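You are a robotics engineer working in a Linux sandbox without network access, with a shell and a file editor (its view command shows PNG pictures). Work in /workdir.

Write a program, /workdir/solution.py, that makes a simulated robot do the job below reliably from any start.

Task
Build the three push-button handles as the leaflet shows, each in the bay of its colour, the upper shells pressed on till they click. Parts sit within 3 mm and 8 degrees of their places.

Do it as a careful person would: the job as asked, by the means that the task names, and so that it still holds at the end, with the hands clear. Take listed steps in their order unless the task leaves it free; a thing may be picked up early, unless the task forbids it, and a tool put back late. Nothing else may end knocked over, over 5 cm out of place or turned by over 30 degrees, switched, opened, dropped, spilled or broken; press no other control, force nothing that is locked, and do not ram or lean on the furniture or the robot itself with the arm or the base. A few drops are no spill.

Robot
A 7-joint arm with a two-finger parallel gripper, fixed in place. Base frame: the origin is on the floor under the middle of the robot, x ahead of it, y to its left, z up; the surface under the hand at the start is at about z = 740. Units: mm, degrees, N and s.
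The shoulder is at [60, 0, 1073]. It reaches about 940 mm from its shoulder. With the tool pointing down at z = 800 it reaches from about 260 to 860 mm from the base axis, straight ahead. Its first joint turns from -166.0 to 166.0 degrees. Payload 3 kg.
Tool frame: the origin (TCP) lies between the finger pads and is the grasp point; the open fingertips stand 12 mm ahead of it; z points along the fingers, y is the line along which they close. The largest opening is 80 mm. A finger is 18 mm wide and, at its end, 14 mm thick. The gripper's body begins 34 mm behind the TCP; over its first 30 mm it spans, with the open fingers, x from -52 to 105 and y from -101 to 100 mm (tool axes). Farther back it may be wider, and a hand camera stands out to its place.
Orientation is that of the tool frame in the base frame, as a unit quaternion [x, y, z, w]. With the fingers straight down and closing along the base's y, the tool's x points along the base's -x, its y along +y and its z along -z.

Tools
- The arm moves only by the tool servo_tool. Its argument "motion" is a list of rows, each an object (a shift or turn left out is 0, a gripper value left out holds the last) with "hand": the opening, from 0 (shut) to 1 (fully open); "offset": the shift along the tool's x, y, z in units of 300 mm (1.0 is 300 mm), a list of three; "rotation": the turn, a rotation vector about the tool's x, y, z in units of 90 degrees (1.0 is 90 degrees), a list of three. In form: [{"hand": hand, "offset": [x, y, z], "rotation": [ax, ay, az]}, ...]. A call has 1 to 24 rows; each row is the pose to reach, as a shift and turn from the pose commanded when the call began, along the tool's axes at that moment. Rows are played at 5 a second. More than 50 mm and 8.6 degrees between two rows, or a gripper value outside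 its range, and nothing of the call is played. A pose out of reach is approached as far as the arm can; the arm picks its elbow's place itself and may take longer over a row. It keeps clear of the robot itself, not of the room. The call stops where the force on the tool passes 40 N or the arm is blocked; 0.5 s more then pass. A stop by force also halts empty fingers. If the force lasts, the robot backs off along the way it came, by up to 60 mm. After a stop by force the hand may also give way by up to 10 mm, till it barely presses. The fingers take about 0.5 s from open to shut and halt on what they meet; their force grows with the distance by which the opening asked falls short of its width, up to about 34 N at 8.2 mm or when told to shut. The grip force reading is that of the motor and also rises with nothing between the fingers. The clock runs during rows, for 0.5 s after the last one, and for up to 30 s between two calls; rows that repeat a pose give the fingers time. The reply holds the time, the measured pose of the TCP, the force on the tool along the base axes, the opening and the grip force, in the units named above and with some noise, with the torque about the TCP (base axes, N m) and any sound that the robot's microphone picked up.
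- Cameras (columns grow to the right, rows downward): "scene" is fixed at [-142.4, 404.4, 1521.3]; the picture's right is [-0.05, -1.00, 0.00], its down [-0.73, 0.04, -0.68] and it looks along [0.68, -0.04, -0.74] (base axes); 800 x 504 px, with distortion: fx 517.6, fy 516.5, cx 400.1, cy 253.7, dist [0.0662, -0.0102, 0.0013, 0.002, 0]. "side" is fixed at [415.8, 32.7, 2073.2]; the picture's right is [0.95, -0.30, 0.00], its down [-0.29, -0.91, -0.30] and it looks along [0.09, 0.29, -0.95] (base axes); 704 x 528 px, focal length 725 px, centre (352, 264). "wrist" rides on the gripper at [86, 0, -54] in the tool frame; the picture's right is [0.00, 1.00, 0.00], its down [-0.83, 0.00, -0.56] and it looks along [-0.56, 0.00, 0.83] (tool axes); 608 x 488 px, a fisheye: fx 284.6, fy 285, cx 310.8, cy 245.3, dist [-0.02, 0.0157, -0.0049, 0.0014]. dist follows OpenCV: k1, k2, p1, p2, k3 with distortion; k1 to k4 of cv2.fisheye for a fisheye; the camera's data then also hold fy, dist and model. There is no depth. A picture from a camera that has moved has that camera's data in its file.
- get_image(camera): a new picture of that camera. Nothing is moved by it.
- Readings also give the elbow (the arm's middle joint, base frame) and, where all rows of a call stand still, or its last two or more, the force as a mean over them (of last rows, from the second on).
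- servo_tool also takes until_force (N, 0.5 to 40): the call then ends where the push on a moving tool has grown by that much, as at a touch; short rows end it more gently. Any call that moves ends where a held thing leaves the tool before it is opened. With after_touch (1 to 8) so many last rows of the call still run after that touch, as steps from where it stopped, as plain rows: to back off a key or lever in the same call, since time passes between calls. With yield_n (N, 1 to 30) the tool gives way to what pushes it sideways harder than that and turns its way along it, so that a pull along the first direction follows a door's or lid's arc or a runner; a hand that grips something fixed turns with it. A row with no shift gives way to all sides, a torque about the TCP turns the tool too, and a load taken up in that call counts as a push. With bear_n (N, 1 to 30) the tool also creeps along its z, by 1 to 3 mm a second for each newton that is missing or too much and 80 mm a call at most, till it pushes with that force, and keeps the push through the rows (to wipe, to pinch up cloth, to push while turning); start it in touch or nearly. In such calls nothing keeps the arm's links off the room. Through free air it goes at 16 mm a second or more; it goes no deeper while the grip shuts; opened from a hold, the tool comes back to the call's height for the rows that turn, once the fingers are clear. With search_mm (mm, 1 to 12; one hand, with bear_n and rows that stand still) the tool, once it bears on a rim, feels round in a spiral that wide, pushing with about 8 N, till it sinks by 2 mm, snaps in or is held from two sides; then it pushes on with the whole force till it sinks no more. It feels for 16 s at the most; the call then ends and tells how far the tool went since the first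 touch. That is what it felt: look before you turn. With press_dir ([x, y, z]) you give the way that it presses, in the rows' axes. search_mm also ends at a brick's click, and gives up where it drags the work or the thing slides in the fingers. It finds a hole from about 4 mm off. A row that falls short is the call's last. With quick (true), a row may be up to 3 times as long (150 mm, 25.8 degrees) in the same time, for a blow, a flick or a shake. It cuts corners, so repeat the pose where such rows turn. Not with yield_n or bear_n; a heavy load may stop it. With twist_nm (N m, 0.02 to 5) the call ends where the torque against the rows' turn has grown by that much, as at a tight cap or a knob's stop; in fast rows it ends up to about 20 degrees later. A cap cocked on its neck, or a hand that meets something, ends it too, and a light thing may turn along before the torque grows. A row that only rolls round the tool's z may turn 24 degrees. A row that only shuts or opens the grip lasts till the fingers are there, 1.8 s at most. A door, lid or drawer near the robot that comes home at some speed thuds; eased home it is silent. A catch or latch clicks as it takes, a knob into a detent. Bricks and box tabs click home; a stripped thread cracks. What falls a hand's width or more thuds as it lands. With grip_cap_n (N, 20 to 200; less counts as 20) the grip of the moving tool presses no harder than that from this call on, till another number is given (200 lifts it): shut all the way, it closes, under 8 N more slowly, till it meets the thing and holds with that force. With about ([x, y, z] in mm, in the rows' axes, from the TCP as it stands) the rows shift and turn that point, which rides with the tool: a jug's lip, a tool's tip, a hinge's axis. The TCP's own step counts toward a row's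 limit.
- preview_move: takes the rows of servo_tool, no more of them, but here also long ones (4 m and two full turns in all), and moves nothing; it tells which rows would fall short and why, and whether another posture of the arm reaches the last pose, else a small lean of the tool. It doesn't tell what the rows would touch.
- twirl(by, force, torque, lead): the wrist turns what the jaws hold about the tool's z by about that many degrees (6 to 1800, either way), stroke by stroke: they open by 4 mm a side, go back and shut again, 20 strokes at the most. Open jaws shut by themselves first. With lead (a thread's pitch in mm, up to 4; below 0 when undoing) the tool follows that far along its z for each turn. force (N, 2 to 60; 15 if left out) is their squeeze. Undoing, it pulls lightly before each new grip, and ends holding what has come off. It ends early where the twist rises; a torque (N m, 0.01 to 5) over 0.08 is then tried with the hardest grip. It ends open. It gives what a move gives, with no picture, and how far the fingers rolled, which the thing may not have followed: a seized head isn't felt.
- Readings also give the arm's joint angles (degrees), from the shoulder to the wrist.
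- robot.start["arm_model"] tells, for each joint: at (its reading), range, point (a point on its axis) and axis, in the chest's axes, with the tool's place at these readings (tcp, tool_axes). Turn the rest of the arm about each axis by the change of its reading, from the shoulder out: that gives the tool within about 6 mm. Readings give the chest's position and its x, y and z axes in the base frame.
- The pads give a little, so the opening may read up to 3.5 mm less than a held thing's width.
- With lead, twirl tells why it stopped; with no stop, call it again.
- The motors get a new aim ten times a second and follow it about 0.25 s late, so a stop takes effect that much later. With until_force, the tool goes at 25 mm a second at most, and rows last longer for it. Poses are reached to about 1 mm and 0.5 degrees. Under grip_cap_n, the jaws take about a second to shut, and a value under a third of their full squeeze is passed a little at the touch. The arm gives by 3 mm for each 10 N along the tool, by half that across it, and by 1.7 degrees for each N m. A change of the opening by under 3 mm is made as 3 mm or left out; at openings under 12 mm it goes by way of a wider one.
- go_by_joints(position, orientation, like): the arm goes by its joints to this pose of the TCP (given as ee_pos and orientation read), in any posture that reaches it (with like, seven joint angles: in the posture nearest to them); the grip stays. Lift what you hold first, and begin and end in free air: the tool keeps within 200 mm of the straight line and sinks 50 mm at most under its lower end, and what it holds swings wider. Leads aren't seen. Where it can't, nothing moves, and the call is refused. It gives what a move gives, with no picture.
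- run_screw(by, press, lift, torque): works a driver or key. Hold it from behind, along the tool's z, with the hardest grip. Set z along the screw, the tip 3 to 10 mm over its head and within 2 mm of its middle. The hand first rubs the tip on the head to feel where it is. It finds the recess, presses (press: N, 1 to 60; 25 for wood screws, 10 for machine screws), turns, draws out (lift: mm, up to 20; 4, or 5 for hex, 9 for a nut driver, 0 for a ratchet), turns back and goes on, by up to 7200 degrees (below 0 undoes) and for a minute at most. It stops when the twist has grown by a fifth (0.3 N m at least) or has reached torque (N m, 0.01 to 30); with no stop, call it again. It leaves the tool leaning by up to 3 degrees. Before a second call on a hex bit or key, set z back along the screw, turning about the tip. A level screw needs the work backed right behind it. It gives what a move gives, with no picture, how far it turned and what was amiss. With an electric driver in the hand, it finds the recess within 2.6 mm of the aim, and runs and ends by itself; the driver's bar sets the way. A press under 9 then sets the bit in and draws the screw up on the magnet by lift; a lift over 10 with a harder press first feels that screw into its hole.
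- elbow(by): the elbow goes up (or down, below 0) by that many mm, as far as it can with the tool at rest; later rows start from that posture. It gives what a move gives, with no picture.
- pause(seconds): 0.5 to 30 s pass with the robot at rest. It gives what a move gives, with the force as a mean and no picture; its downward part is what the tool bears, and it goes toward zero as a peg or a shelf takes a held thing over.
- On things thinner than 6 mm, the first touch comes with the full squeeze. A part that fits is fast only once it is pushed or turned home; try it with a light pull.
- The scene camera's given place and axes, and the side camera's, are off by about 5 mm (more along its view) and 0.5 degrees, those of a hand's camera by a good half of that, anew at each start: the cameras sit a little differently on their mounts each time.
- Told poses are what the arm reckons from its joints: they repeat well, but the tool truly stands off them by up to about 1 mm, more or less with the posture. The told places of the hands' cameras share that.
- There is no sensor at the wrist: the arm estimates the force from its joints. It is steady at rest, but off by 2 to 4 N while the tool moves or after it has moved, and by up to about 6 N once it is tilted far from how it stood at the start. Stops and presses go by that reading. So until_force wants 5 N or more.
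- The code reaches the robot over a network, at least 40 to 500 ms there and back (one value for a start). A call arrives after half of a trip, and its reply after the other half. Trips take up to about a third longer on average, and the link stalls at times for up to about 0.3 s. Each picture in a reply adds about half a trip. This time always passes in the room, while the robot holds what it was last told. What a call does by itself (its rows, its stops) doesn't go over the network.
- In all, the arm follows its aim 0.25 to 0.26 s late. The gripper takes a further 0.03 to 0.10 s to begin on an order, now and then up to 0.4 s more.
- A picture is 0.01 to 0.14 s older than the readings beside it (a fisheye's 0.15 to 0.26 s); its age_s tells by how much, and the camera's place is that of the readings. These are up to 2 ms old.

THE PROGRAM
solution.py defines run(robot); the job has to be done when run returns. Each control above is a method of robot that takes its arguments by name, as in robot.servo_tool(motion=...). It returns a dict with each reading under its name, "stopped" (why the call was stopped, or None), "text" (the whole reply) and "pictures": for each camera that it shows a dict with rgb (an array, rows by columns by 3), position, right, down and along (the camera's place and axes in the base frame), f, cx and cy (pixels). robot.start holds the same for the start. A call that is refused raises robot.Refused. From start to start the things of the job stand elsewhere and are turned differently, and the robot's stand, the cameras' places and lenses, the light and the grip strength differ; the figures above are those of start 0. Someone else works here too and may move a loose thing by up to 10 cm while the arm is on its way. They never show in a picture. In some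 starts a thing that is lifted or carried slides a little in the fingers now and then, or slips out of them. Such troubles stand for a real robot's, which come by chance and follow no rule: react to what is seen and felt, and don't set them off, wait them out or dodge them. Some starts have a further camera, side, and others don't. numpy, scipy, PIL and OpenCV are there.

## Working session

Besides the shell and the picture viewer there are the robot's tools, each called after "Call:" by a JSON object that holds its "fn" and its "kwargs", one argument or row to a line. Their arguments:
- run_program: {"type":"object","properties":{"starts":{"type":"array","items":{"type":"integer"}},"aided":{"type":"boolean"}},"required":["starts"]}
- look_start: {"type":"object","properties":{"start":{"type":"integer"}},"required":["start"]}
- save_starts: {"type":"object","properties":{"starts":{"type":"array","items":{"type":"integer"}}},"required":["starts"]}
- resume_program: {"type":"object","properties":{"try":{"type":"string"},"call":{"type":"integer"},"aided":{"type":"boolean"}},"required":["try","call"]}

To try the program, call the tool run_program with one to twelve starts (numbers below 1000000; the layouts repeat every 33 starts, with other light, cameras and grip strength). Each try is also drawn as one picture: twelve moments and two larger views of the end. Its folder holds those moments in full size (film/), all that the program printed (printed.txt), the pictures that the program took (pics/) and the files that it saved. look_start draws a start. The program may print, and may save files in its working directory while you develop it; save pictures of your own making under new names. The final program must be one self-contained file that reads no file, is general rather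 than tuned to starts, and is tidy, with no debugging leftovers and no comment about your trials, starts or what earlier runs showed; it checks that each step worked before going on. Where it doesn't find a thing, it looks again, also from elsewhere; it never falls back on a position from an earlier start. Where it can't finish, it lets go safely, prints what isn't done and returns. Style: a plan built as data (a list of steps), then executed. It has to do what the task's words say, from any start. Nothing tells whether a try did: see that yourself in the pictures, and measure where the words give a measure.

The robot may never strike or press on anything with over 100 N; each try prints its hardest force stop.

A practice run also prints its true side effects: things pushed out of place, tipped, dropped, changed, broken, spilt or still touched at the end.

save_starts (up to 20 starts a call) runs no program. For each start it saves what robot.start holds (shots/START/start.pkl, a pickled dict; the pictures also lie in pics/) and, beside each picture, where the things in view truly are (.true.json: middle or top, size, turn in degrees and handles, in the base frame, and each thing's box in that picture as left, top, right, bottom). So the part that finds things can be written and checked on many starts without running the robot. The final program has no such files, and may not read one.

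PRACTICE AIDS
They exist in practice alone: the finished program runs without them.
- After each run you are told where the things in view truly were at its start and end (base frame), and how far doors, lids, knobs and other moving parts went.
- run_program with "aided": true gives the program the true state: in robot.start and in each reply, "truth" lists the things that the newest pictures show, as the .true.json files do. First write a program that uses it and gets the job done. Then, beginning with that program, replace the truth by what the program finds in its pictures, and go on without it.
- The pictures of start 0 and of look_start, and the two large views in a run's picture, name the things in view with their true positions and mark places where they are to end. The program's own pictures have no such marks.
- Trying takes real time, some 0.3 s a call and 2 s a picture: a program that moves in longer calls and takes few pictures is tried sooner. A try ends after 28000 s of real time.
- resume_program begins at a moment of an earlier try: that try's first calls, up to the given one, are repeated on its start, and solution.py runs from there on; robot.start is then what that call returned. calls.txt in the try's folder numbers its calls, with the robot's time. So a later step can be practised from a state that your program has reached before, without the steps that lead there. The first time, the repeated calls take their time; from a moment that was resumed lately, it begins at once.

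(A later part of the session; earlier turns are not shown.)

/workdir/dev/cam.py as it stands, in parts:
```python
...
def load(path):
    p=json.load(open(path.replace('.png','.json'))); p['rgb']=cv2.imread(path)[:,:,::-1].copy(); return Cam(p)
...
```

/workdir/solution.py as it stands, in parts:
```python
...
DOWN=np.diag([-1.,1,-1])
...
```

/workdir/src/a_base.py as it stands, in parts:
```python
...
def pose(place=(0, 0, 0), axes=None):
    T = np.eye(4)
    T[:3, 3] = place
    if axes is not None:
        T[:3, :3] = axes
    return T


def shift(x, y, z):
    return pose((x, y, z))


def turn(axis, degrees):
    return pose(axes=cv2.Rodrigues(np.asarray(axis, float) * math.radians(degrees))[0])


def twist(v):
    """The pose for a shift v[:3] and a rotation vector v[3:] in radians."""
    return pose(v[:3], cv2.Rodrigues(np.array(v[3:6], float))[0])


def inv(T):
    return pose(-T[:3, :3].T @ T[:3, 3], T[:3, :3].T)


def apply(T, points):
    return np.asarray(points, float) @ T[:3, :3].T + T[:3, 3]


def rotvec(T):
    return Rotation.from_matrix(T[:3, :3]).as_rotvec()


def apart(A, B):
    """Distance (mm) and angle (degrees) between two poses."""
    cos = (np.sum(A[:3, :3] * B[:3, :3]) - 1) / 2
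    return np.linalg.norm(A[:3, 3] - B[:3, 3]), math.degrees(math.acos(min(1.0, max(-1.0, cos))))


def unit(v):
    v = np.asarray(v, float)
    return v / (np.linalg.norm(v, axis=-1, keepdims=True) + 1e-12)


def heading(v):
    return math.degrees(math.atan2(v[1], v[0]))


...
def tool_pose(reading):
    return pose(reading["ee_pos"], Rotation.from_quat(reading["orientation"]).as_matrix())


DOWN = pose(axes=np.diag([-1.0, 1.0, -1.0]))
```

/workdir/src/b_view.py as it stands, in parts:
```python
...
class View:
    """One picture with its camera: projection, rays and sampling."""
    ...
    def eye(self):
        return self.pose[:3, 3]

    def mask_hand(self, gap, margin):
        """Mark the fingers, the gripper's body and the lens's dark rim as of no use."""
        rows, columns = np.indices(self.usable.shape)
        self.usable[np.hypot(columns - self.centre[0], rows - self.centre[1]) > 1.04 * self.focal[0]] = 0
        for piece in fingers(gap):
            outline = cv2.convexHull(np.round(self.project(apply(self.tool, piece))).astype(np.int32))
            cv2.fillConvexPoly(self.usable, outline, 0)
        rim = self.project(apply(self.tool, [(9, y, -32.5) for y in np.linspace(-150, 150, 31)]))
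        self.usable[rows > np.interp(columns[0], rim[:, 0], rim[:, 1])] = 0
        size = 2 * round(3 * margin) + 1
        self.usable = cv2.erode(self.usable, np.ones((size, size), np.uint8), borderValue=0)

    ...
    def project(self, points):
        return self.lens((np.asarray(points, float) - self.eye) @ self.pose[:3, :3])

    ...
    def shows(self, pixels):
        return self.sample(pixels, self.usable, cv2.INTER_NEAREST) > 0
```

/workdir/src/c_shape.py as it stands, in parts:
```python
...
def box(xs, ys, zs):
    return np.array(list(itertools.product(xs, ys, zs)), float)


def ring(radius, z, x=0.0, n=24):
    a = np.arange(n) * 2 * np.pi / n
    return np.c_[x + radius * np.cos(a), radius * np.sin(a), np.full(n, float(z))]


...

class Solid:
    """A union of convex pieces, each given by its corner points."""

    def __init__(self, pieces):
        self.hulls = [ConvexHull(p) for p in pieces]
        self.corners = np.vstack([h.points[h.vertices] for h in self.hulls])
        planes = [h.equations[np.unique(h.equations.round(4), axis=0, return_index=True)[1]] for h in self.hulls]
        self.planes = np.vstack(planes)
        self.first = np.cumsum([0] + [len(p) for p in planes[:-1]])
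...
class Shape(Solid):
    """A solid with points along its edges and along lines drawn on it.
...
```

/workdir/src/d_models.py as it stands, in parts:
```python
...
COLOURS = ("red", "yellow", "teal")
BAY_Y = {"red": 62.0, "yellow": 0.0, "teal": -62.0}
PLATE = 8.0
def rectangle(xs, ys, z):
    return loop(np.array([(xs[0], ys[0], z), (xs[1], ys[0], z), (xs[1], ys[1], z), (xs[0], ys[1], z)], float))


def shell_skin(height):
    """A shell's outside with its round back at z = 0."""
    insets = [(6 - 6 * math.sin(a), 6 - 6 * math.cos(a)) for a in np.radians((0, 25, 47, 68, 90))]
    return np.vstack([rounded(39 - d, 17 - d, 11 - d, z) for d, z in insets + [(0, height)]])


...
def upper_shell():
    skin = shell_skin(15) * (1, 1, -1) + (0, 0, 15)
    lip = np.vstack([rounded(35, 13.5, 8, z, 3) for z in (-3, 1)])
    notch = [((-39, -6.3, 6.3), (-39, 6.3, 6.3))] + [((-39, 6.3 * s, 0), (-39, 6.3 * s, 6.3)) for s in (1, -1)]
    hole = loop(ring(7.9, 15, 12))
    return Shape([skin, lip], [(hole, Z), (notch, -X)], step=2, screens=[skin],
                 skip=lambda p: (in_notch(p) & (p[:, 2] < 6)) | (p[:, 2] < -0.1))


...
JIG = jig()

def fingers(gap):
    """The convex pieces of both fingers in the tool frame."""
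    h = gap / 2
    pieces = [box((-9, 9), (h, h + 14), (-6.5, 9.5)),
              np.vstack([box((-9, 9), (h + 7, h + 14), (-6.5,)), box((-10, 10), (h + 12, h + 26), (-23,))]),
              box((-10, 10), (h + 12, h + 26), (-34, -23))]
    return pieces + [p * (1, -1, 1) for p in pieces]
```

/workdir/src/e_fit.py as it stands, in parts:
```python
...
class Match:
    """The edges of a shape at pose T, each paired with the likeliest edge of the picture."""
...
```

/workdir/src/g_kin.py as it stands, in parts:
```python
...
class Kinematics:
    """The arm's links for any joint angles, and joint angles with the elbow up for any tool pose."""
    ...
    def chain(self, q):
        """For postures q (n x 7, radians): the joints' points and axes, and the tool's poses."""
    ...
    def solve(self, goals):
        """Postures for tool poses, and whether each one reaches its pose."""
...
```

View /workdir/v/a.png

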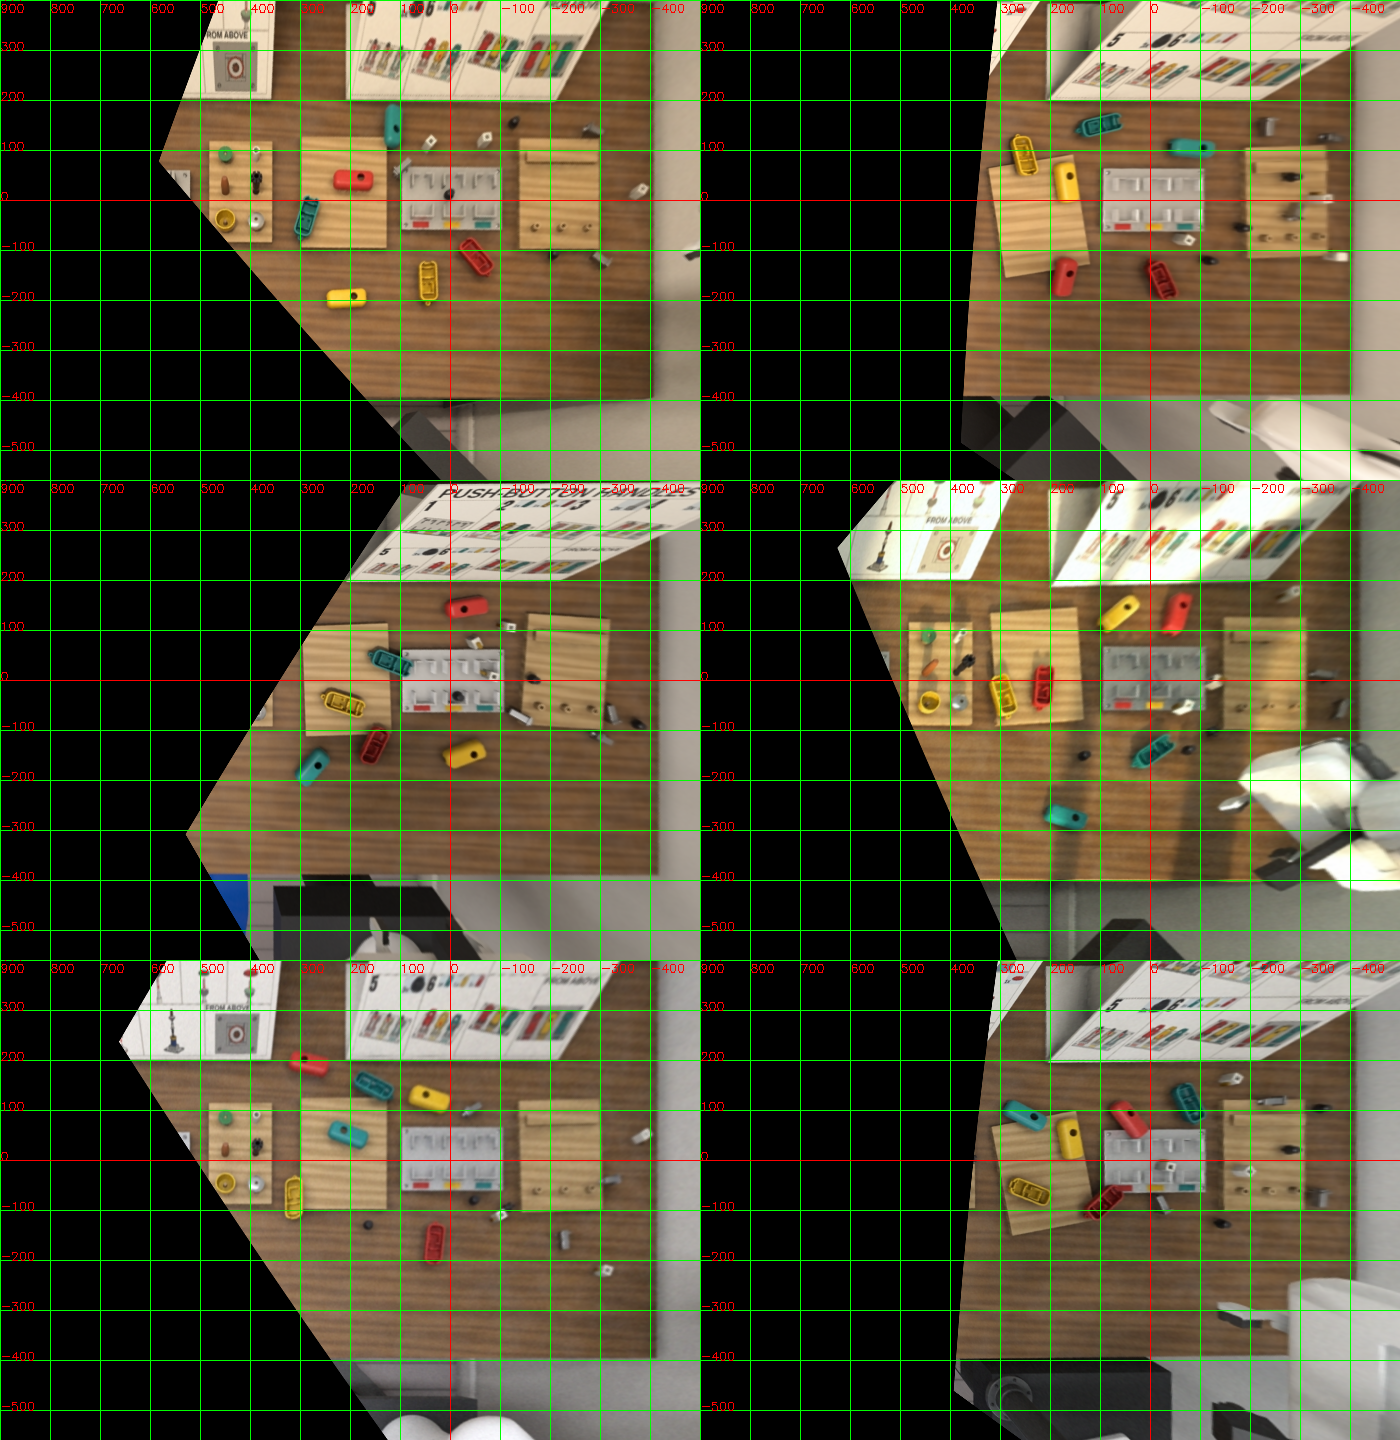

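```bash
cd /workdir && cat > dev/build.sh <<'E'
#!/bin/bash
# usage: build.sh [extra files appended]
cd /workdir; cat src/*.py "$@" > solution.py; python3 -c "import ast;ast.parse(open('solution.py').read())" && wc -l solution.py
E
chmod +x dev/build.sh
cat > dev/p1.py <<'E'

import pickle
def run(robot):
    kin=Kinematics(robot.start); S={'r':robot.start}
    def at(): return tool_pose(S['r'])
    def show(tag,goal=None):
        r=S['r']; e=''
        if goal is not None: e=f"err {np.round(at()[:3,3]-goal[:3,3],2)} {apart(at(),goal)[1]:.2f}"
        print(tag,r['time_s'],r['ee_pos'],np.round(r['joint angles']),r['wrist_force'],r['stopped'],e)
    def move(goal,hand=None,step=40,**kw):
        while True:
            D=inv(at())@goal; rv=rotvec(D); n=max(1,math.ceil(np.linalg.norm(D[:3,3])/step),math.ceil(np.degrees(np.linalg.norm(rv))/8))
            rows=[dict(offset=(D[:3,3]*k/n/300).tolist(),rotation=(rv*k/n/(np.pi/2)).tolist(),**({} if hand is None else {'hand':hand})) for k in range(1,min(n,24)+1)]
            S['r']=robot.servo_tool(motion=rows,**kw)
            if n<=24 or S['r']['stopped']: break
    def jump(goal):
        q,ok=kin.solve(goal)
        try: S['r']=robot.go_by_joints(position=goal[:3,3].tolist(),orientation=Rotation.from_matrix(goal[:3,:3]).as_quat().tolist(),like=np.degrees(q[0]).tolist())
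        except robot.Refused as e: print('refused',e)
        show('jump %s'%np.degrees(q[0]).round(),goal)
    def P(x,y,z,yaw=0,pitch=0): return shift(x,y,z)@turn(Z,yaw)@turn(Y,-pitch)@DOWN
    jump(P(400,-100,850)); print(S['r']['text'])
    jump(P(420,-100,850)); jump(P(420,-100,850,90)); jump(P(420,-100,850,-90)); jump(P(600,-100,830,0)); jump(P(600,-100,800,170)); jump(P(600,-100,800,0))
    move(P(600,-100,800,90)); show('servo90'); move(P(600,-100,800,175)); show('servo175')
    S['r']=robot.elbow(by=300); show('elbow',P(600,-100,800,175)); print(S['r']['text'])
    move(P(600,-100,800,5)); show('servo5'); jump(P(600,-100,800,5))
    for x,y in ((330,-100),(420,-150),(520,-250)):
        move(P(x,y,790),hand=0); move(P(x,y,760)); S['r']=robot.pause(seconds=0.5); show('above')
        move(P(x,y,740),step=2,until_force=6); show('touch'); print(S['r']['text'][:300]); S['r']=robot.pause(seconds=0.5); show('rest')
        for k in range(3):
            move(shift(0,0,-1)@at()); S['r']=robot.pause(seconds=0.5); show('push')
        move(P(x,y,790))
    jump(P(639,-75,800)); move(P(639,-75,768)); move(P(639,-75,745),step=2,until_force=6); show('plate'); move(shift(0,0,-1)@at()); S['r']=robot.pause(seconds=0.5); show('push'); move(P(639,-75,850))
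    jump(P(520,-350,850)); move(P(520,-440,850),step=4,until_force=6); show('wall'); move(P(520,-330,850))
    jump(P(520,-350,850,-90)); move(P(520,-490,850,-90),step=6,until_force=6); show('wall box side'); move(P(520,-330,850,-90))
E
dev/build.sh dev/p1.py
```

```text
495 solution.py
```

Call:
{"fn": "run_program", "kwargs": {
  "starts": [16]
}}

```text
start 16: the program ran to its end; ended at 102 s after 60 calls; force stops 0; side effects: none; picture: runs/007_start16/film.png
truly, at the start (base frame, mm): red lower shell middle [474.0, -38.0, 747.0], turned -96.0 degrees; metal shaft socket middle [596.0, -383.0, 752.0], turned 11.0 degrees; white catch middle [419.0, -371.0, 749.0], turned 161.0 degrees; black push button middle [508.0, 92.0, 750.0], turned -164.0 degrees; yellow lower shell middle [562.0, 238.0, 751.0], turned -90.0 degrees; metal shaft socket middle [479.0, -296.0, 748.0], turned 98.0 degrees; white catch middle [682.0, -450.0, 749.0], turned -54.0 degrees; black push button middle [544.0, -187.0, 749.0], turned 135.0 degrees; teal lower shell middle [776.0, 82.0, 753.0], turned 147.0 degrees; metal shaft socket middle [736.0, -113.0, 748.0], turned -150.0 degrees; white catch middle [525.0, -164.0, 749.0], turned -151.0 degrees; black push button middle [557.0, -117.0, 750.0], turned 128.0 degrees; red upper shell middle [827.0, 209.0, 749.0], turned -13.0 degrees; yellow upper shell middle [758.0, -30.0, 749.0], turned -18.0 degrees; teal upper shell middle [683.0, 134.0, 758.0], turned -20.0 degrees; button board middle [647.0, -289.0, 749.0], turned -88.0 degrees
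truly, at the end (base frame, mm): red lower shell middle [474.0, -38.0, 747.0], turned -96.0 degrees; metal shaft socket middle [596.0, -383.0, 752.0], turned 11.0 degrees; white catch middle [419.0, -371.0, 749.0], turned 161.0 degrees; black push button middle [508.0, 92.0, 750.0], turned -164.0 degrees; yellow lower shell middle [562.0, 238.0, 751.0], turned -90.0 degrees; metal shaft socket middle [479.0, -296.0, 748.0], turned 98.0 degrees; white catch middle [682.0, -450.0, 749.0], turned -54.0 degrees; black push button middle [544.0, -187.0, 749.0], turned 135.0 degrees; teal lower shell middle [776.0, 82.0, 753.0], turned 147.0 degrees; metal shaft socket middle [736.0, -113.0, 748.0], turned -150.0 degrees; white catch middle [525.0, -164.0, 749.0], turned -151.0 degrees; black push button middle [557.0, -117.0, 750.0], turned 128.0 degrees; red upper shell middle [827.0, 209.0, 749.0], turned -13.0 degrees; yellow upper shell middle [758.0, -30.0, 749.0], turned -18.0 degrees; teal upper shell middle [683.0, 134.0, 758.0], turned -20.0 degrees; button board middle [647.0, -289.0, 749.0], turned -88.0 degrees
31.] [0.5, 0.5, 2.7] None 
push 60.0 [419.8, -149.9, 752.6] [-19.  22.  -1. 154.  11.   4. -31.] [-0.2, 0.8, 5.6] None 
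push 61.9 [419.9, -149.9, 752.6] [-19.  22.  -2. 154.  11.   4. -31.] [-1.0, 1.0, 8.4] None 
above 66.1 [519.2, -249.1, 759.5] [-21.  31.  -6. 130.   9.  19. -35.] [-0.5, -1.3, 0.4] None 
touch 68.0 [519.8, -249.7, 752.4] [-22.  32.  -6. 130.   9.  19. -35.] [-0.9, -0.3, 0.1] stopped in row 6: the force on the tool changed by as much as was asked; the commanded pose now lies on the row's line, as far along as the tool got 
time_s: 68.0
ee_pos: [519.8, -249.7, 752.4]
orientation: [0.002, 1.0, -0.001, -0.001]
wrist_force: [-0.9, -0.3, 0.1]
moment: [-0.08, -0.43, 0.09]
finger_gap: 0.0
gripper_force: 19.9
joint angles: [-21.5, 32.0, -5.7, 129.8, 9.1, 18.6, -34.7]
elbow: [278.0, -95.0, 1297.1]
joints allow a turn about the
rest 69.1 [520.0, -249.7, 752.5] [-22.  32.  -6. 130.   9.  19. -35.] [-0.7, -0.2, -0.5] None 
push 71.0 [520.0, -249.7, 752.4] [-22.  32.  -6. 130.   9.  19. -35.] [-1.2, 0.1, 2.0] None 
push 72.9 [520.0, -249.7, 752.4] [-22.  32.  -6. 130.   9.  19. -35.] [-2.1, 0.5, 4.5] None 
push 74.8 [520.0, -249.7, 752.4] [-22.  32.  -6. 130.   9.  19. -35.] [-3.0, 0.9, 7.0] None 
jump [ -7.  31.   0. 119.   0.  30.  -7.] 77.8 [638.5, -76.2, 800.2] [ -7.  31.  -0. 119.   0.  30.  -8.] [-0.8, 0.0, -1.0] None err [-0.5 -1.2  0.2] 0.16
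plate 81.3 [640.0, -74.6, 760.2] [ -7.  37.  -0. 117.   0.  26.  -8.] [0.2, -0.1, 1.3] stopped in row 7: the force on the tool changed by as much as was asked; the commanded pose now lies on the row's line, as far along as the tool got 
push 83.2 [640.0, -74.6, 760.2] [ -7.  37.  -0. 117.   0.  26.  -8.] [-0.3, -0.1, 3.4] None 
jump [-37.  24.   0. 121.  -0.  34. -37.] 86.8 [520.4, -348.7, 849.6] [-36.  24.  -1. 121.   0.  34. -37.] [0.6, 0.5, -0.9] None err [ 0.4  1.3 -0.4] 0.20
wall 90.3 [521.2, -399.3, 849.9] [-39.  28.  -2. 114.   1.  37. -41.] [0.3, 1.0, 0.1] stopped in row 15: the force on the tool changed by as much as was asked; the commanded pose now lies on the row's line, as far along as the tool got 
jump [-37.  24.   0. 121.   0.  34.  53.] 95.7 [520.0, -349.7, 850.3] [-37.  24.  -0. 121.  -0.  34.  53.] [-0.1, 0.6, -1.0] None err [0.  0.3 0.3] 0.20
wall box side 100.6 [519.8, -447.8, 850.1] [-42.  33.  -2. 106.   1.  40.  45.] [-0.3, 2.1, 0.8] stopped in row 18: the force on the tool changed by as much as was asked; the commanded pose now lies on the row's line, as far along as the tool got
```

```bash
cd /workdir && head -62 runs/007_start16/printed.txt | cut -c1-220
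```

```text
jump [-16.  -3.   0. 164.   0.  19. -16.] 1.9 [400.3, -99.4, 849.9] [-18.  -3.   1. 164.  -0.  19. -16.] [-0.3, -1.1, 0.2] None err [ 0.3  0.6 -0.1] 0.20
time_s: 1.9
ee_pos: [400.3, -99.4, 849.9]
orientation: [0.001, 1.0, -0.001, -0.001]
wrist_force: [-0.3, -1.1, 0.2]
moment: [0.06, -0.19, 0.03]
finger_gap: 80.0
gripper_force: 0.0
joint angles: [-17.5, -3.4, 1.2, 164.4, -0.2, 19.0, -16.0]
elbow: [120.9, -17.0, 1392.8]
chest position: [-0.1, 0.2, 1072.9]
chest axes: [[1.0, 0.0001, 0.0], [-0.0001, 1.0, 0.0], [0.0, 0.0, 1.0]]
jump [-16.  -1.   0. 161.   0.  20. -16.] 2.8 [419.9, -100.1, 849.9] [-17.  -1.   2. 161.   0.  20. -15.] [-1.1, 0.2, -1.1] None err [-0.1 -0.1 -0.1] 0.16
jump [ -16.   -1.    0.  161.   -0.   20. -106.] 5.7 [419.8, -100.2, 850.0] [ -15.   -1.   -0.  161.    0.   20. -106.] [-0.2, -0.4, -1.9] None err [-0.2 -0.2  0. ] 0.26
jump [-16.  -1.   0. 161.   0.  20.  74.] 10.7 [420.0, -100.1, 850.1] [-17.  -1.   1. 161.   0.  20.  74.] [-1.0, -0.5, 0.1] None err [ 0.  -0.1  0.1] 0.16
jump [-10.  23.   0. 127.   0.  29. -11.] 13.5 [599.6, -99.8, 829.9] [-11.  23.   0. 127.  -0.  30. -10.] [0.7, -0.9, 0.0] None err [-0.4  0.2 -0.1] 0.11
jump [ -11.   27.    0.  127.   -0.   26. -181.] 18.2 [599.9, -100.2, 800.0] [ -14.   27.    3.  127.   -3.   26. -178.] [-0.7, -0.5, -1.4] None err [-0.1 -0.2  0. ] 0.17
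jump [-10.  27.   0. 127.   0.  26. -11.] 23.0 [599.8, -100.2, 800.1] [ -9.  27.  -1. 127.   1.  26. -12.] [-0.1, -0.7, -1.0] None err [-0.2 -0.2  0.1] 0.11
servo90 26.0 [600.6, -100.1, 799.9] [-28.  29.  16. 126. -17.  27. -89.] [0.2, 0.1, -1.5] None 
servo175 28.8 [599.7, -99.0, 799.8] [ -44.   32.   32.  125.  -34.   30. -162.] [-0.7, 0.0, 1.0] None 
elbow 30.3 [599.6, -99.1, 800.2] [ -18.   27.    7.  127.   -7.   26. -181.] [0.0, 0.4, -0.4] None err [-0.4  0.9  0.2] 0.33
time_s: 30.3
ee_pos: [599.6, -99.1, 800.2]
orientation: [0.999, -0.044, 0.002, -0.002]
wrist_force: [0.0, 0.4, -0.4]
moment: [-0.05, -0.09, 0.06]
finger_gap: 80.0
gripper_force: 0.1
joint angles: [-17.8, 27.4, 6.7, 126.8, -6.6, 25.9, -180.8]
elbow: [271.0, -56.8, 1315.9]
out of reach, approached as far as the arm can: row 1
chest position: [-0.1, 0.3, 1072.9]
chest axes: [[1.0, 0.0001, 0.0], [-0.0001, 1.0, 0.0], [0.0, 0.0, 1.0]]
servo5 35.3 [600.0, -100.3, 799.6] [ 17.  31. -26. 125.  27.  29. -34.] [0.0, -0.1, -0.6] None 
jump [-10.  27.   0. 127.   0.  26. -16.] 36.9 [600.0, -100.3, 800.0] [-10.  27.   0. 127.   0.  26. -16.] [0.0, -1.2, -0.1] None err [ 0.  -0.3  0. ] 0.36
above 41.0 [330.1, -98.9, 759.9] [-21.  15.   4. 172.  12.  -7. -28.] [-0.6, -1.7, -2.1] None 
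touch 42.7 [329.7, -99.3, 752.3] [-22.  17.   5. 171.  11.  -8. -28.] [-3.8, 1.9, 15.6] stopped in row 6: the force on the tool changed by as much as was asked; the commanded pose now lies on the row's line, as far along
time_s: 42.7
ee_pos: [329.7, -99.3, 752.3]
orientation: [-0.002, 1.0, -0.001, 0.0]
wrist_force: [-3.8, 1.9, 15.6]
moment: [0.05, 0.19, 0.24]
finger_gap: 0.0
gripper_force: 19.6
joint angles: [-22.0, 17.1, 4.8, 170.8, 10.9, -8.0, -28.4]
elbow: [221.0, -57.9, 1351.0]
joints allow a turn about the tool
rest 43.8 [329.8, -99.3, 752.3] [-22.  17.   5. 171.  11.  -8. -28.] [0.7, -0.5, -0.9] None 
push 45.7 [329.8, -99.4, 752.3] [-22.  17.   5. 171.  11.  -8. -28.] [0.0, -0.3, 2.4] None 
push 47.6 [329.8, -99.4, 752.3] [-22.  17.   5. 171.  11.  -8. -28.] [-0.5, -0.1, 5.2] None 
push 49.5 [329.8, -99.4, 752.3] [-22.  17.   5. 171.  11.  -8. -28.] [-1.0, 0.1, 8.2] None 
above 53.4 [420.0, -148.9, 760.0] [-18.  20.  -2. 155.  11.   5. -31.] [-0.5, -0.5, 0.3] None 
touch 55.2 [420.0, -149.9, 752.6] [-19.  22.  -1. 154.  11.   4. -31.] [1.3, 0.3, 0.2] stopped in row 6: the force on the tool changed by as much as was asked; the commanded pose now lies on the row's line, as far along 
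time_s: 55.2
ee_pos: [420.0, -149.9, 752.6]
orientation: [0.002, 1.0, 0.002, 0.002]
wrist_force: [1.3, 0.3, 0.2]
moment: [-0.11, 0.03, 0.17]
finger_gap: 0.0
gripper_force: 20.1
joint angles: [-18.8, 21.6, -1.4, 154.3, 11.2, 4.1, -31.0]
elbow: [241.9, -63.9, 1335.9]
```

```bash
cd /workdir && python3 - <<'E'
s=open('src/a_base.py').read()
s=s.replace('''def rotvec(T):''','''def spread(poses, points):
    """The points as each of many poses carries them."""
    return points @ poses[:, :3, :3].transpose(0, 2, 1) + poses[:, None, :3, 3]


def grid(xs, ys, z=0.0):
    x, y = np.meshgrid(xs, ys, indexing="ij")
    return np.stack([x, y, np.full(x.shape, float(z))], -1)


def ramp(x, zero, one):
    return np.clip((x - zero) / (one - zero), 0, 1)


def rotvec(T):''')
s=s.replace('''DOWN = pose(''','''def lean(tool):
    """How far the fingers point away from straight down, in degrees."""
    return np.degrees(np.arccos(np.clip(-tool[..., 2, 2], -1, 1)))


DOWN = pose(''')
open('src/a_base.py','w').write(s)
s=open('src/c_shape.py').read()
s=s.replace('''class Solid:''','''def skin(pieces, step):
    """Points about a step apart on the faces of convex pieces, corners included, and their normals."""
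    rows = []
    for hull in map(ConvexHull, pieces):
        found = []
        for corners, plane in zip(hull.points[hull.simplices], hull.equations):
            n = math.ceil(2 * np.linalg.norm(corners - np.roll(corners, 1, 0), axis=1).max() / step)
            mix = np.array([(i, j, n - i - j) for i in range(n + 1) for j in range(n + 1 - i)]) / n
            found.append(np.c_[mix @ corners, np.tile(plane[:3], (len(mix), 1))])
        found = np.vstack(found)
        off_middle = np.linalg.norm(found[:, :3] - hull.points.mean(0), axis=1)
        found = found[np.argsort(-off_middle, kind="stable")]
        cells = np.round((found[:, :3] - hull.points.mean(0)) / step)
        rows.append(found[np.unique(cells, axis=0, return_index=True)[1]])
    return np.hsplit(np.vstack(rows), 2)


class Solid:''')
open('src/c_shape.py','w').write(s)
s=open('src/d_models.py').read()
s=s.replace('def shell_skin','def shell_body').replace('shell_skin(','shell_body(').replace('''    skin = shell_body(15)''','''    body = shell_body(15)''').replace("Shape([skin, lip]","Shape([body, lip]").replace("screens=[skin]","screens=[body]")
s=s.replace('''def fingers(gap):
    """The convex pieces of both fingers in the tool frame."""
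    h = gap / 2
    pieces = [box((-9, 9), (h, h + 14), (-6.5, 9.5)),''','''TIP = 12.3


def fingers(gap, tip=TIP):
    """The convex pieces of both fingers in the tool frame."""
    h = gap / 2
    pieces = [box((-9, 9), (h, h + 14), (-6.5, tip)),''')
open('src/d_models.py','w').write(s)
s=open('src/b_view.py').read()
s=s.replace("for piece in fingers(gap):","for piece in fingers(gap, tip=9.5):")
open('src/b_view.py','w').write(s)
E
cat > src/h_bench.py <<'E'

# ---------------------------------------------------------------- the bench and the room that the hand needs
# The furniture is given in the jig's frame: the jig is screwed to the bench.

TABLE = ((-390, 195), (-412, 352))
FURNITURE = [
    box((-470, 520), (-560, -425), (-PLATE, 2000)),  # side wall
    box((430, 520), (-560, 800), (-PLATE, 2000)),  # back wall
    box((-92, 117), (355, 487), (-PLATE, 16)),  # the other kit's board
    box((-75, 105), (368, 475), (-PLATE, 65)),  # its parts
    box((-70, 70), (515, 700), (-PLATE, 40)),  # its jig
] + [np.vstack([box((196, 400), ys, (-PLATE,)), box((350, 360), ys, (262,))])  # the leaflets
     for ys in ((-213, 213), (353, 780))]

FINGER_SKIN = np.vstack([skin(fingers(0)[:1], 4)[0], skin(fingers(0)[1:3], 8)[0]])
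BODY_SKIN = np.vstack([
    skin([np.vstack([box((-20, 20), (-101, 101), (-34,)), box((-31, 31), (-101, 101), (-70, -100))])], 13)[0],
    skin([box((72, 107), (-20, 20), (-83, -49)), box((-52, -29), (-17, 17), (-83, -47)),
          box((30, 75), (-8, 8), (-100, -65))], 13)[0],
    skin([np.vstack([ring(1, z) * (48, 92, 1) for z in (-100, -160)]),
          np.vstack([ring(52, z) for z in (-160, -275)])], 30)[0]])
BALL = unit(np.array([p for p in itertools.product((-1, 0, 1), repeat=3) if any(p)]))
CAMERA = np.array([86.0, 0, -54])


def finger_points(gap):
    one = FINGER_SKIN + (0, gap / 2, 0)
    return np.vstack([one, one * (1, -1, 1)])


class Relief:
    """The height of everything on the bench, on a millimetre grid in the jig's frame."""

    ORIGIN = np.array([-470, -560])

    def __init__(self, frame, heights=None):
        self.frame, self.back = frame, inv(frame)
        self.heights = np.full((990, 1360), -PLATE, np.float32) if heights is None else heights
        self.widened = {0: self.heights}

    def plus(self, pieces):
        """A copy with further convex pieces (base frame) standing on it."""
        heights = self.heights.copy()
        for piece in pieces:
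            hull = ConvexHull(apply(self.back, piece) - np.r_[self.ORIGIN, 0])
            low = np.maximum(np.floor(hull.min_bound[:2]), 0).astype(int)
            high = np.minimum(np.ceil(hull.max_bound[:2]) + 1, heights.shape).astype(int)
            if (high <= low).any():
                continue
            x, y = np.ogrid[low[0]:high[0], low[1]:high[1]]
            top = np.full(high - low, hull.max_bound[2], np.float32)
            for a, b, c, d in hull.equations[hull.equations[:, 2] > 0.02]:
                np.minimum(top, -(a * x + b * y + d) / c, out=top)
            inside = np.zeros(top.shape, np.uint8)
            outline = cv2.convexHull(np.round(16 * (hull.points[:, :2] - low)[:, ::-1]).astype(np.int32))
            cv2.fillConvexPoly(inside, outline, 1, shift=4)
            window = heights[low[0]:high[0], low[1]:high[1]]
            np.maximum(window, top, out=window, where=inside > 0)
        return Relief(self.frame, heights)

    def above(self, points, radius=0):
        """How high each point stands over all that is within a radius of it."""
        if radius not in self.widened:
            disc = cv2.getStructuringElement(cv2.MORPH_ELLIPSE, (2 * radius + 1,) * 2)
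            self.widened[radius] = cv2.dilate(self.heights, disc)
        local = apply(self.back, points)
        cell = np.clip(local[..., :2] - self.ORIGIN + 0.5, 0, np.array(self.heights.shape) - 1).astype(int)
        return local[..., 2] - self.widened[radius][cell[..., 0], cell[..., 1]]

    def clears(self, poses, points, radius, height):
        return self.above(spread(poses, points), radius).min(1) >= height
E
cat > src/i_arm.py <<'E'

# ---------------------------------------------------------------- moving


class Stuck(Exception):
    """A step could not be done this time."""


class Arm:
    """Moves of the tool, all given as poses in the base frame."""

    def __init__(self, robot):
        self.robot = robot
        self.kinematics = Kinematics(robot.start)
        self.reading = robot.start
        self.mount = None

    @property
    def at(self):
        return tool_pose(self.reading)

    @property
    def gap(self):
        return self.reading["finger_gap"]

    def line(self, goal, step=30.0, gap=None, **options):
        """Go straight to a pose; tells whether the move ran to its end."""
        while True:
            change = inv(self.at) @ goal
            offset, rotation = change[:3, 3], np.degrees(rotvec(change))
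            n = max(1, math.ceil(np.linalg.norm(offset) / step), math.ceil(np.linalg.norm(rotation) / 6))
            rows = [{"offset": (offset * k / n / 300).tolist(), "rotation": (rotation * k / n / 90).tolist()}
                    for k in range(1, min(n, 24) + 1)]
            if gap is not None:
                rows[0]["hand"] = gap / 80
            self.reading = self.robot.servo_tool(motion=rows, **options)
            if n <= 24 or self.reading["stopped"]:
                return not self.reading["stopped"]

    def set_gap(self, gap, **options):
        self.reading = self.robot.servo_tool(motion=[{"hand": min(1.0, gap / 80)}], **options)

    def picture(self):
        self.reading = self.robot.pause(seconds=0.5)
        return View(self.robot.get_image(camera="wrist")["pictures"]["wrist"], self.mount, self.reading)

    def links_clear(self, relief, joints, margin):
        """Whether the wrist and the forearm keep off everything, for each set of joint points."""
        elbow, wrist = joints[:, 3], joints[:, 4]
        balls = [wrist[:, None] + 68 * BALL] + [(wrist + (elbow - wrist) * k)[:, None] + 60 * BALL for k in (0.25, 0.5)]
        return relief.above(np.concatenate(balls, 1), 12).min(1) >= margin

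    def reaches(self, relief, tools):
        """Which tool poses the arm can take with its links clear."""
        if not len(tools):
            return np.zeros(0, bool)
        postures, fine = self.kinematics.solve(tools)
        return fine & self.links_clear(relief, self.kinematics.chain(postures)[0], 5)

    def way_is_free(self, relief, postures, points):
        """Whether a move by the joints through these postures keeps clear, or no less so than its ends are."""
        way = np.vstack([np.linspace(a, b, 8 + int(np.abs(b - a).max() * 25)) for a, b in zip(postures, postures[1:])])
        joints, _, tools = self.kinematics.chain(way)
        moved = spread(tools, points)
        for radius, height in ((4, 4), (12, 12)):
            slack = relief.above(moved, radius).min(1)
            if slack.min() < height <= slack[[0, -1]].min():
                return False
        return relief.above(moved, 1).min() > 1 and self.links_clear(relief, joints, 0).all()

    def travel(self, relief, goal, load=None):
        """Go to a pose through free air, over everything between; load: points of what the fingers hold."""
        start = self.at
        points = np.vstack([finger_points(self.gap)[::3], BODY_SKIN] + ([] if load is None else [load]))
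        for rise, via in itertools.product((0, 25, 60, 120), (False, True)):
            up, over = shift(0, 0, rise) @ start, shift(0, 0, rise) @ goal
            stops = [over]
            if via:
                middle = apply(relief.frame, (-120, 0, 0))
                stops = [pose(np.r_[0.4 * T[:2, 3] + 0.6 * middle[:2], T[2, 3]], T[:3, :3]) for T in (up, over)] + stops
            postures, fine = self.kinematics.solve([up] + stops)
            here = np.radians(self.reading["joint angles"])
            first = here if rise == 0 or not fine[0] else postures[0]
            if fine[1:].all() and self.way_is_free(relief, np.vstack([first, postures[1:]]), points):
                break
        else:
            raise Stuck("no free way for the hand")
        if rise and not self.line(up):
            raise Stuck("the hand met something on its way up")
        for stop, posture in zip(stops, postures[1:]):
            try:
                self.reading = self.robot.go_by_joints(
                    position=stop[:3, 3].tolist(), like=np.degrees(posture).tolist(),
                    orientation=Rotation.from_matrix(stop[:3, :3]).as_quat().tolist())
            except self.robot.Refused:
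                self.line(stop)
            if self.reading["stopped"]:
                raise Stuck("the hand met something on its way")
        if rise and not self.line(goal):
            raise Stuck("the hand met something on its way down")
E
cat > src/f_colour.py <<'E'

# ---------------------------------------------------------------- colours, and finding the jig by them

WOOD = np.array([0.25, -0.30])


def colour_shares(tint):
    """How much each pixel looks like each of the colours on the bench."""
    a, b = tint[..., 0], tint[..., 1]
    warmth = 0.6 * a - 0.8 * b
    red, teal = ramp(a + 0.8 * b, 0.2, 0.45), ramp(-a, 0.2, 0.45)
    yellow = ramp(-b - 0.6 * np.maximum(a, 0), 0.42, 0.62)
    plain = ramp(warmth, 0.25, 0.1)
    return {"red": red, "teal": teal, "yellow": yellow, "grey": plain * (1 - teal) * (1 - red),
            "wood": np.clip(1 - red - teal - yellow - plain, 0, 1)}


def wood_cast(tints):
    """The camera's colour cast, taking the commonest brown for the bench's."""
    counts, a, b = np.histogram2d(*tints.T, 50, [(0.05, 0.7), (-0.8, -0.15)])
    i, j = np.unravel_index(ndimage.gaussian_filter(counts, 2).argmax(), counts.shape)
    return np.array([a[i], b[j]]) - WOOD


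def spot_jig(view, level):
    """The likeliest rough pose of the grey plate with its three labels, and a score from 0 to 1."""
    cell = 4.0
    places = grid(np.arange(-400, 1050, cell), np.arange(-1000, 1000, cell), level + PLATE)
    pixels = view.project(places)
    shown = view.shows(pixels) & ((places - view.eye) @ view.pose[:3, 2] > 0)
    tint = view.tint(pixels)
    shares = {k: np.where(shown, s, 0.25).astype(np.float32)
              for k, s in colour_shares(tint - wood_cast(tint[shown])).items()}
    around = [a + (b - a) * u for a, b in rectangle((-72, 72), (-110, 110), 0) for u in np.arange(0, 1, 0.1)]
    pattern = [("grey", grid(np.arange(-36, 57, 8), np.arange(-92, 93, 12)), 0.375), ("wood", np.array(around), 0.25)]
    pattern += [(c, grid([-52.5], BAY_Y[c] + np.arange(-12, 13, 4)), 0.125) for c in COLOURS]
    labelled = cv2.dilate(shares["red"] + shares["teal"], np.ones((51, 51))) > 0.5
    likely = labelled & (cv2.blur(shares["grey"], (25, 25)) > 0.45)
    likely[:35] = likely[-35:] = likely[:, :35] = likely[:, -35:] = False
    cells = np.flatnonzero(likely)
    best = (0.0, None)
    for yaw in range(0, 360, 4) if len(cells) else ():
        score = 0
        for colour, points, weight in pattern:
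            steps = np.round(apply(turn(Z, yaw), points.reshape(-1, 3)) / cell).astype(int) @ (shown.shape[1], 1, 0)
            score = score + weight * shares[colour].ravel()[cells[:, None] + steps].mean(1)
        if score.max() > best[0]:
            best = (score.max(), pose(places.reshape(-1, 3)[cells[score.argmax()]]) @ turn(Z, yaw))
    return best
E
cat >> src/e_fit.py <<'E'


def adjust(views, shape, T, reaches, blockers=(), spread_mm=30.0, spread_deg=30.0):
    """The pose near T at which a shape's edges lie on those of the pictures."""
    start = T
    prior = np.diag(1 / np.r_[np.broadcast_to(spread_mm, 3), np.radians(np.broadcast_to(spread_deg, 3))] ** 2)
    for reach in reaches:
        gone = inv(start) @ T
        H, b = prior.copy(), -prior @ np.r_[gone[:3, 3], rotvec(gone)]
        for view in views:
            m = Match(view, shape, T, reach, blockers)
            J = m.rows(T)
            weight = m.weight / max(1.0, reach / 2) ** 2
            H, b = H + J.T @ (J * weight[:, None]), b + J.T @ (weight * m.offset)
        T = T @ twist(np.linalg.solve(H, b))
    return T


def agreement(views, shape, T, blockers=()):
    """The share of the shape's visible edges that the pictures show there."""
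    matches = [Match(view, shape, T, 2, blockers) for view in views]
    return sum(m.hit @ m.length for m in matches) / (sum(m.length.sum() for m in matches) + 20)


def calibrate(views, T):
    """How the camera sits on its mount, and the jig's pose, from pictures taken with the hand turned."""
    mount = np.eye(4)
    prior = np.diag([1e-1] * 3 + [1e4] * 3 + [1e-3] * 6)
    for reach in (7, 6, 5, 4, 3, 3, 2, 2, 2):
        H, b = prior.copy(), np.zeros(12)
        for view in views:
            m = Match(view, JIG, T, reach)
            J = np.c_[-m.rows(view.pose), m.rows(T)]
            H, b = H + J.T @ (J * m.weight[:, None]), b + J.T @ (m.weight * m.offset)
        step = np.linalg.solve(H, b)
        mount, T = mount @ twist(step[:6]), T @ twist(step[6:])
        for view in views:
            view.pose = view.told @ mount
    return mount, T
E
cat > dev/t5.py <<'E'
from lib import *
print(len(FINGER_SKIN),len(BODY_SKIN))
for s in range(0,40,3):
    st=pickle.load(open(f'/workdir/shots/{s}/start.pkl','rb')); line=f'{s:2d}'
    for cam in st['pictures']:
        v=View(st['pictures'][cam],None,st if cam=='wrist' else None); t0=time.time(); sc,T=spot_jig(v,740)
        line+=f' | {cam} {sc:.2f} '+('' if T is None else f'{T[:2,3]} {heading(T[:3,0]):.0f} {time.time()-t0:.1f}s')
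    print(line,st['ee_pos'])
t0=time.time(); R=Relief(np.eye(4)).plus(FURNITURE+[h.points for h in JIG.hulls]); print(time.time()-t0)
for r in (1,4,12): t0=time.time(); R.above(np.zeros((1,3)),r); print(time.time()-t0)
E
python3 dev/t5.py
```

```text
145 604
 0 | scene 0.00  | wrist 0.00  | side 0.99 [508. 472.] 44 1.4s [388.3, 155.2, 1082.0]
 3 | scene 0.98 [584. 396.] 44 1.1s | wrist 0.97 [576. 392.] 44 0.8s | side 0.97 [580. 400.] 44 1.2s [214.7, 418.1, 1064.6]
 6 | scene 0.99 [632. -80.] 0 0.8s | wrist 0.98 [640. -80.] 0 0.5s | side 0.99 [644. -76.] 0 0.6s [439.9, 122.1, 1067.0]
 9 | scene 0.98 [516. 460.] 44 1.3s | wrist 1.00 [504. 472.] 44 1.3s | side 1.00 [512. 468.] 44 1.2s [439.4, 191.9, 1078.5]
12 | scene 0.95 [644.  24.] 0 0.5s | wrist 0.77 [644.  20.] 0 0.3s | side 0.94 [644.  28.] 0 0.5s [382.9, -156.9, 985.5]
15 | scene 1.00 [544. 436.] 44 1.2s | wrist 0.98 [544. 428.] 44 0.7s | side 0.97 [544. 432.] 44 1.5s [331.8, 353.4, 1077.1]
18 | scene 0.99 [540. 440.] 48 1.1s | wrist 0.94 [540. 432.] 44 1.0s | side 0.98 [544. 436.] 44 1.1s [421.1, -45.9, 1044.0]
21 | scene 0.00  | wrist 0.00  | side 0.94 [640. -72.] 0 0.4s [260.6, -293.6, 1025.0]
24 | scene 0.00  | wrist 0.85 [632. -76.] 0 0.2s | side 0.96 [644. -80.] 0 0.4s [410.4, 162.0, 980.4]
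27 | scene 0.97 [ 628. -112.] 0 0.7s | wrist 0.97 [ 636. -124.] 0 0.4s | side 0.93 [ 636. -120.] 4 1.1s [498.5, -39.0, 1041.7]
30 | scene 0.84 [640. -28.] -4 0.5s | wrist 0.81 [640. -24.] 0 0.3s | side 0.86 [640. -20.] 0 0.5s [402.3, -270.8, 1027.2]
33 | scene 0.97 [512. 468.] 44 1.0s | wrist 0.98 [508. 464.] 44 1.1s | side 0.98 [500. 468.] 44 1.5s [488.1, 126.0, 1022.9]
36 | scene 0.99 [572. 396.] 44 1.1s | wrist 0.99 [576. 400.] 48 0.9s | side 0.97 [572. 392.] 44 1.3s [405.5, 266.6, 1028.0]
39 | scene 0.98 [644. -84.] 4 0.5s | wrist 0.98 [636. -80.] 0 0.2s | side 0.00  [484.4, -28.7, 1018.8]
0.016107559204101562
0.0013515949249267578
0.004751682281494141
0.034876108169555664
```

```bash
cd /workdir && python3 - <<'E'
s=open('src/f_colour.py').read()
a=s.index('def wood_cast'); b=s.index('def spot_jig')
s=s[:a]+s[b:]
s=s.replace('''WOOD = np.array([0.25, -0.30])

''','')
s=s.replace('def spot_jig(view, level):','def spot_jig(view, level, warmth):')
s=s.replace('''and a score from 0 to 1."""''','''and a score from 0 to 1.

    warmth: the colour cast supposed for the camera.
    """''')
s=s.replace('''    tint = view.tint(pixels)
    shares = {k: np.where(shown, s, 0.25).astype(np.float32)
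              for k, s in colour_shares(tint - wood_cast(tint[shown])).items()}''','''    tint = view.tint(pixels) - warmth * np.array([0.6, -0.8])
    shares = {k: np.where(shown, s, 0.25).astype(np.float32) for k, s in colour_shares(tint).items()}''')
open('src/f_colour.py','w').write(s)
E
cat > dev/t5.py <<'E'
from lib import *
for s in range(0,40):
    st=pickle.load(open(f'/workdir/shots/{s}/start.pkl','rb')); line=f'{s:2d}'
    v=View(st['pictures']['scene'])
    print(s,[round(float(spot_jig(v,740,w)[0]),2) for w in (0.06,0.18,-0.06)],end=';')
E
python3 dev/t5.py
cat > dev/p2.py <<'E'


def looking(target, yaw, pitch, slant, distance):
    axes = turn(Z, yaw) @ turn(Y, -pitch) @ DOWN
    sight = apply(turn(Z, yaw) @ turn(Y, -slant), -Z)
    return pose(target - distance * sight - apply(axes, CAMERA)) @ axes

import pickle
def run(robot):
    arm=Arm(robot); log=[]
    v=View(robot.start['pictures']['scene'])
    sc,J=max((spot_jig(v,740,w) for w in (0.06,0.18)),key=lambda a:a[0])
    relief=Relief(J).plus([apply(J,p) for p in FURNITURE+[box((-300,200),(-400,350),(-8,35))]])
    h=heading(J[:3,0])
    def snap(tag,T):
        try: arm.travel(relief,T)
        except Stuck as e: print(tag,e); return
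        arm.reading=robot.pause(seconds=0.5); p=robot.get_image(camera='wrist')['pictures']['wrist']
        log.append((tag,{k:v for k,v in arm.reading.items() if k!='pictures'},p)); return View(p,None,arm.reading)
    v=snap('jig',looking(J[:3,3],h,0,20,230))
    sc,J=max((spot_jig(v,740,w) for w in (0.06,0.18)),key=lambda a:a[0]); print(sc)
    J=adjust([v],JIG,J,(10,8,6,4,3,2),spread_mm=(30,30,1),spread_deg=(0.1,0.1,10)); print(J.round(2),agreement([v],JIG,J))
    h=heading(J[:3,0]); J=pose(J[:3,3])@turn(Z,h)
    relief=Relief(J).plus([apply(J,p) for p in FURNITURE+[box((-300,200),(-400,350),(-8,35))]])
    for yaw,pitch,slant in ((-80,-15,10),(-80,20,42),(0,20,42),(80,20,42),(80,-15,10),(165,0,30)):
        snap('cal',looking(J[:3,3],h+yaw,pitch,slant,170))
    for k,x in enumerate((-270,-120,20)):
        for y in (300,150,0,-150,-290)[::1 if k%2==0 else -1]:
            T=looking(apply(J,(x,y,-8)),h,0,0,175)
            if not arm.reaches(relief,T[None])[0]: T=looking(apply(J,(x-20,y,-8)),h,15,0,175)
            snap('survey',T)
    pickle.dump((J,{k:v for k,v in robot.start.items()},log),open('log.pkl','wb'))
E
dev/build.sh dev/p2.py
```

```text
0 [0.98, 0.98, 0.0];1 [0.96, 0.84, 0.97];2 [0.99, 0.93, 0.96];3 [0.99, 0.98, 0.8];4 [0.96, 0.9, 0.94];5 [0.82, 0.82, 0.71];6 [0.99, 0.94, 0.96];7 [0.86, 0.84, 0.81];8 [0.92, 0.82, 0.93];9 [0.99, 0.97, 0.87];10 [0.96, 0.86, 0.97];11 [0.88, 0.82, 0.85];12 [0.93, 0.77, 0.95];13 [0.93, 0.9, 0.88];14 [0.98, 0.96, 0.87];15 [0.99, 0.87, 0.99];16 [0.99, 0.84, 1.0];17 [0.95, 0.84, 0.98];18 [0.95, 0.79, 0.99];19 [0.92, 0.86, 0.91];20 [0.92, 0.82, 0.92];21 [0.94, 0.95, 0.77];22 [0.94, 0.9, 0.9];23 [1.0, 1.0, 0.82];24 [0.97, 0.97, 0.0];25 [0.8, 0.66, 0.8];26 [0.98, 0.9, 0.98];27 [0.97, 0.97, 0.84];28 [0.98, 0.82, 0.99];29 [0.94, 0.84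, 0.94];30 [0.84, 0.8, 0.82];31 [0.99, 1.0, 0.82];32 [0.99, 0.93, 0.98];33 [0.97, 0.83, 0.98];34 [0.97, 0.94, 0.95];35 [0.8, 0.75, 0.8];36 [0.99, 0.91, 0.98];37 [0.94, 0.86, 0.93];38 [0.81, 0.79, 0.72];39 [0.98, 0.97, 0.87];783 solution.py
```

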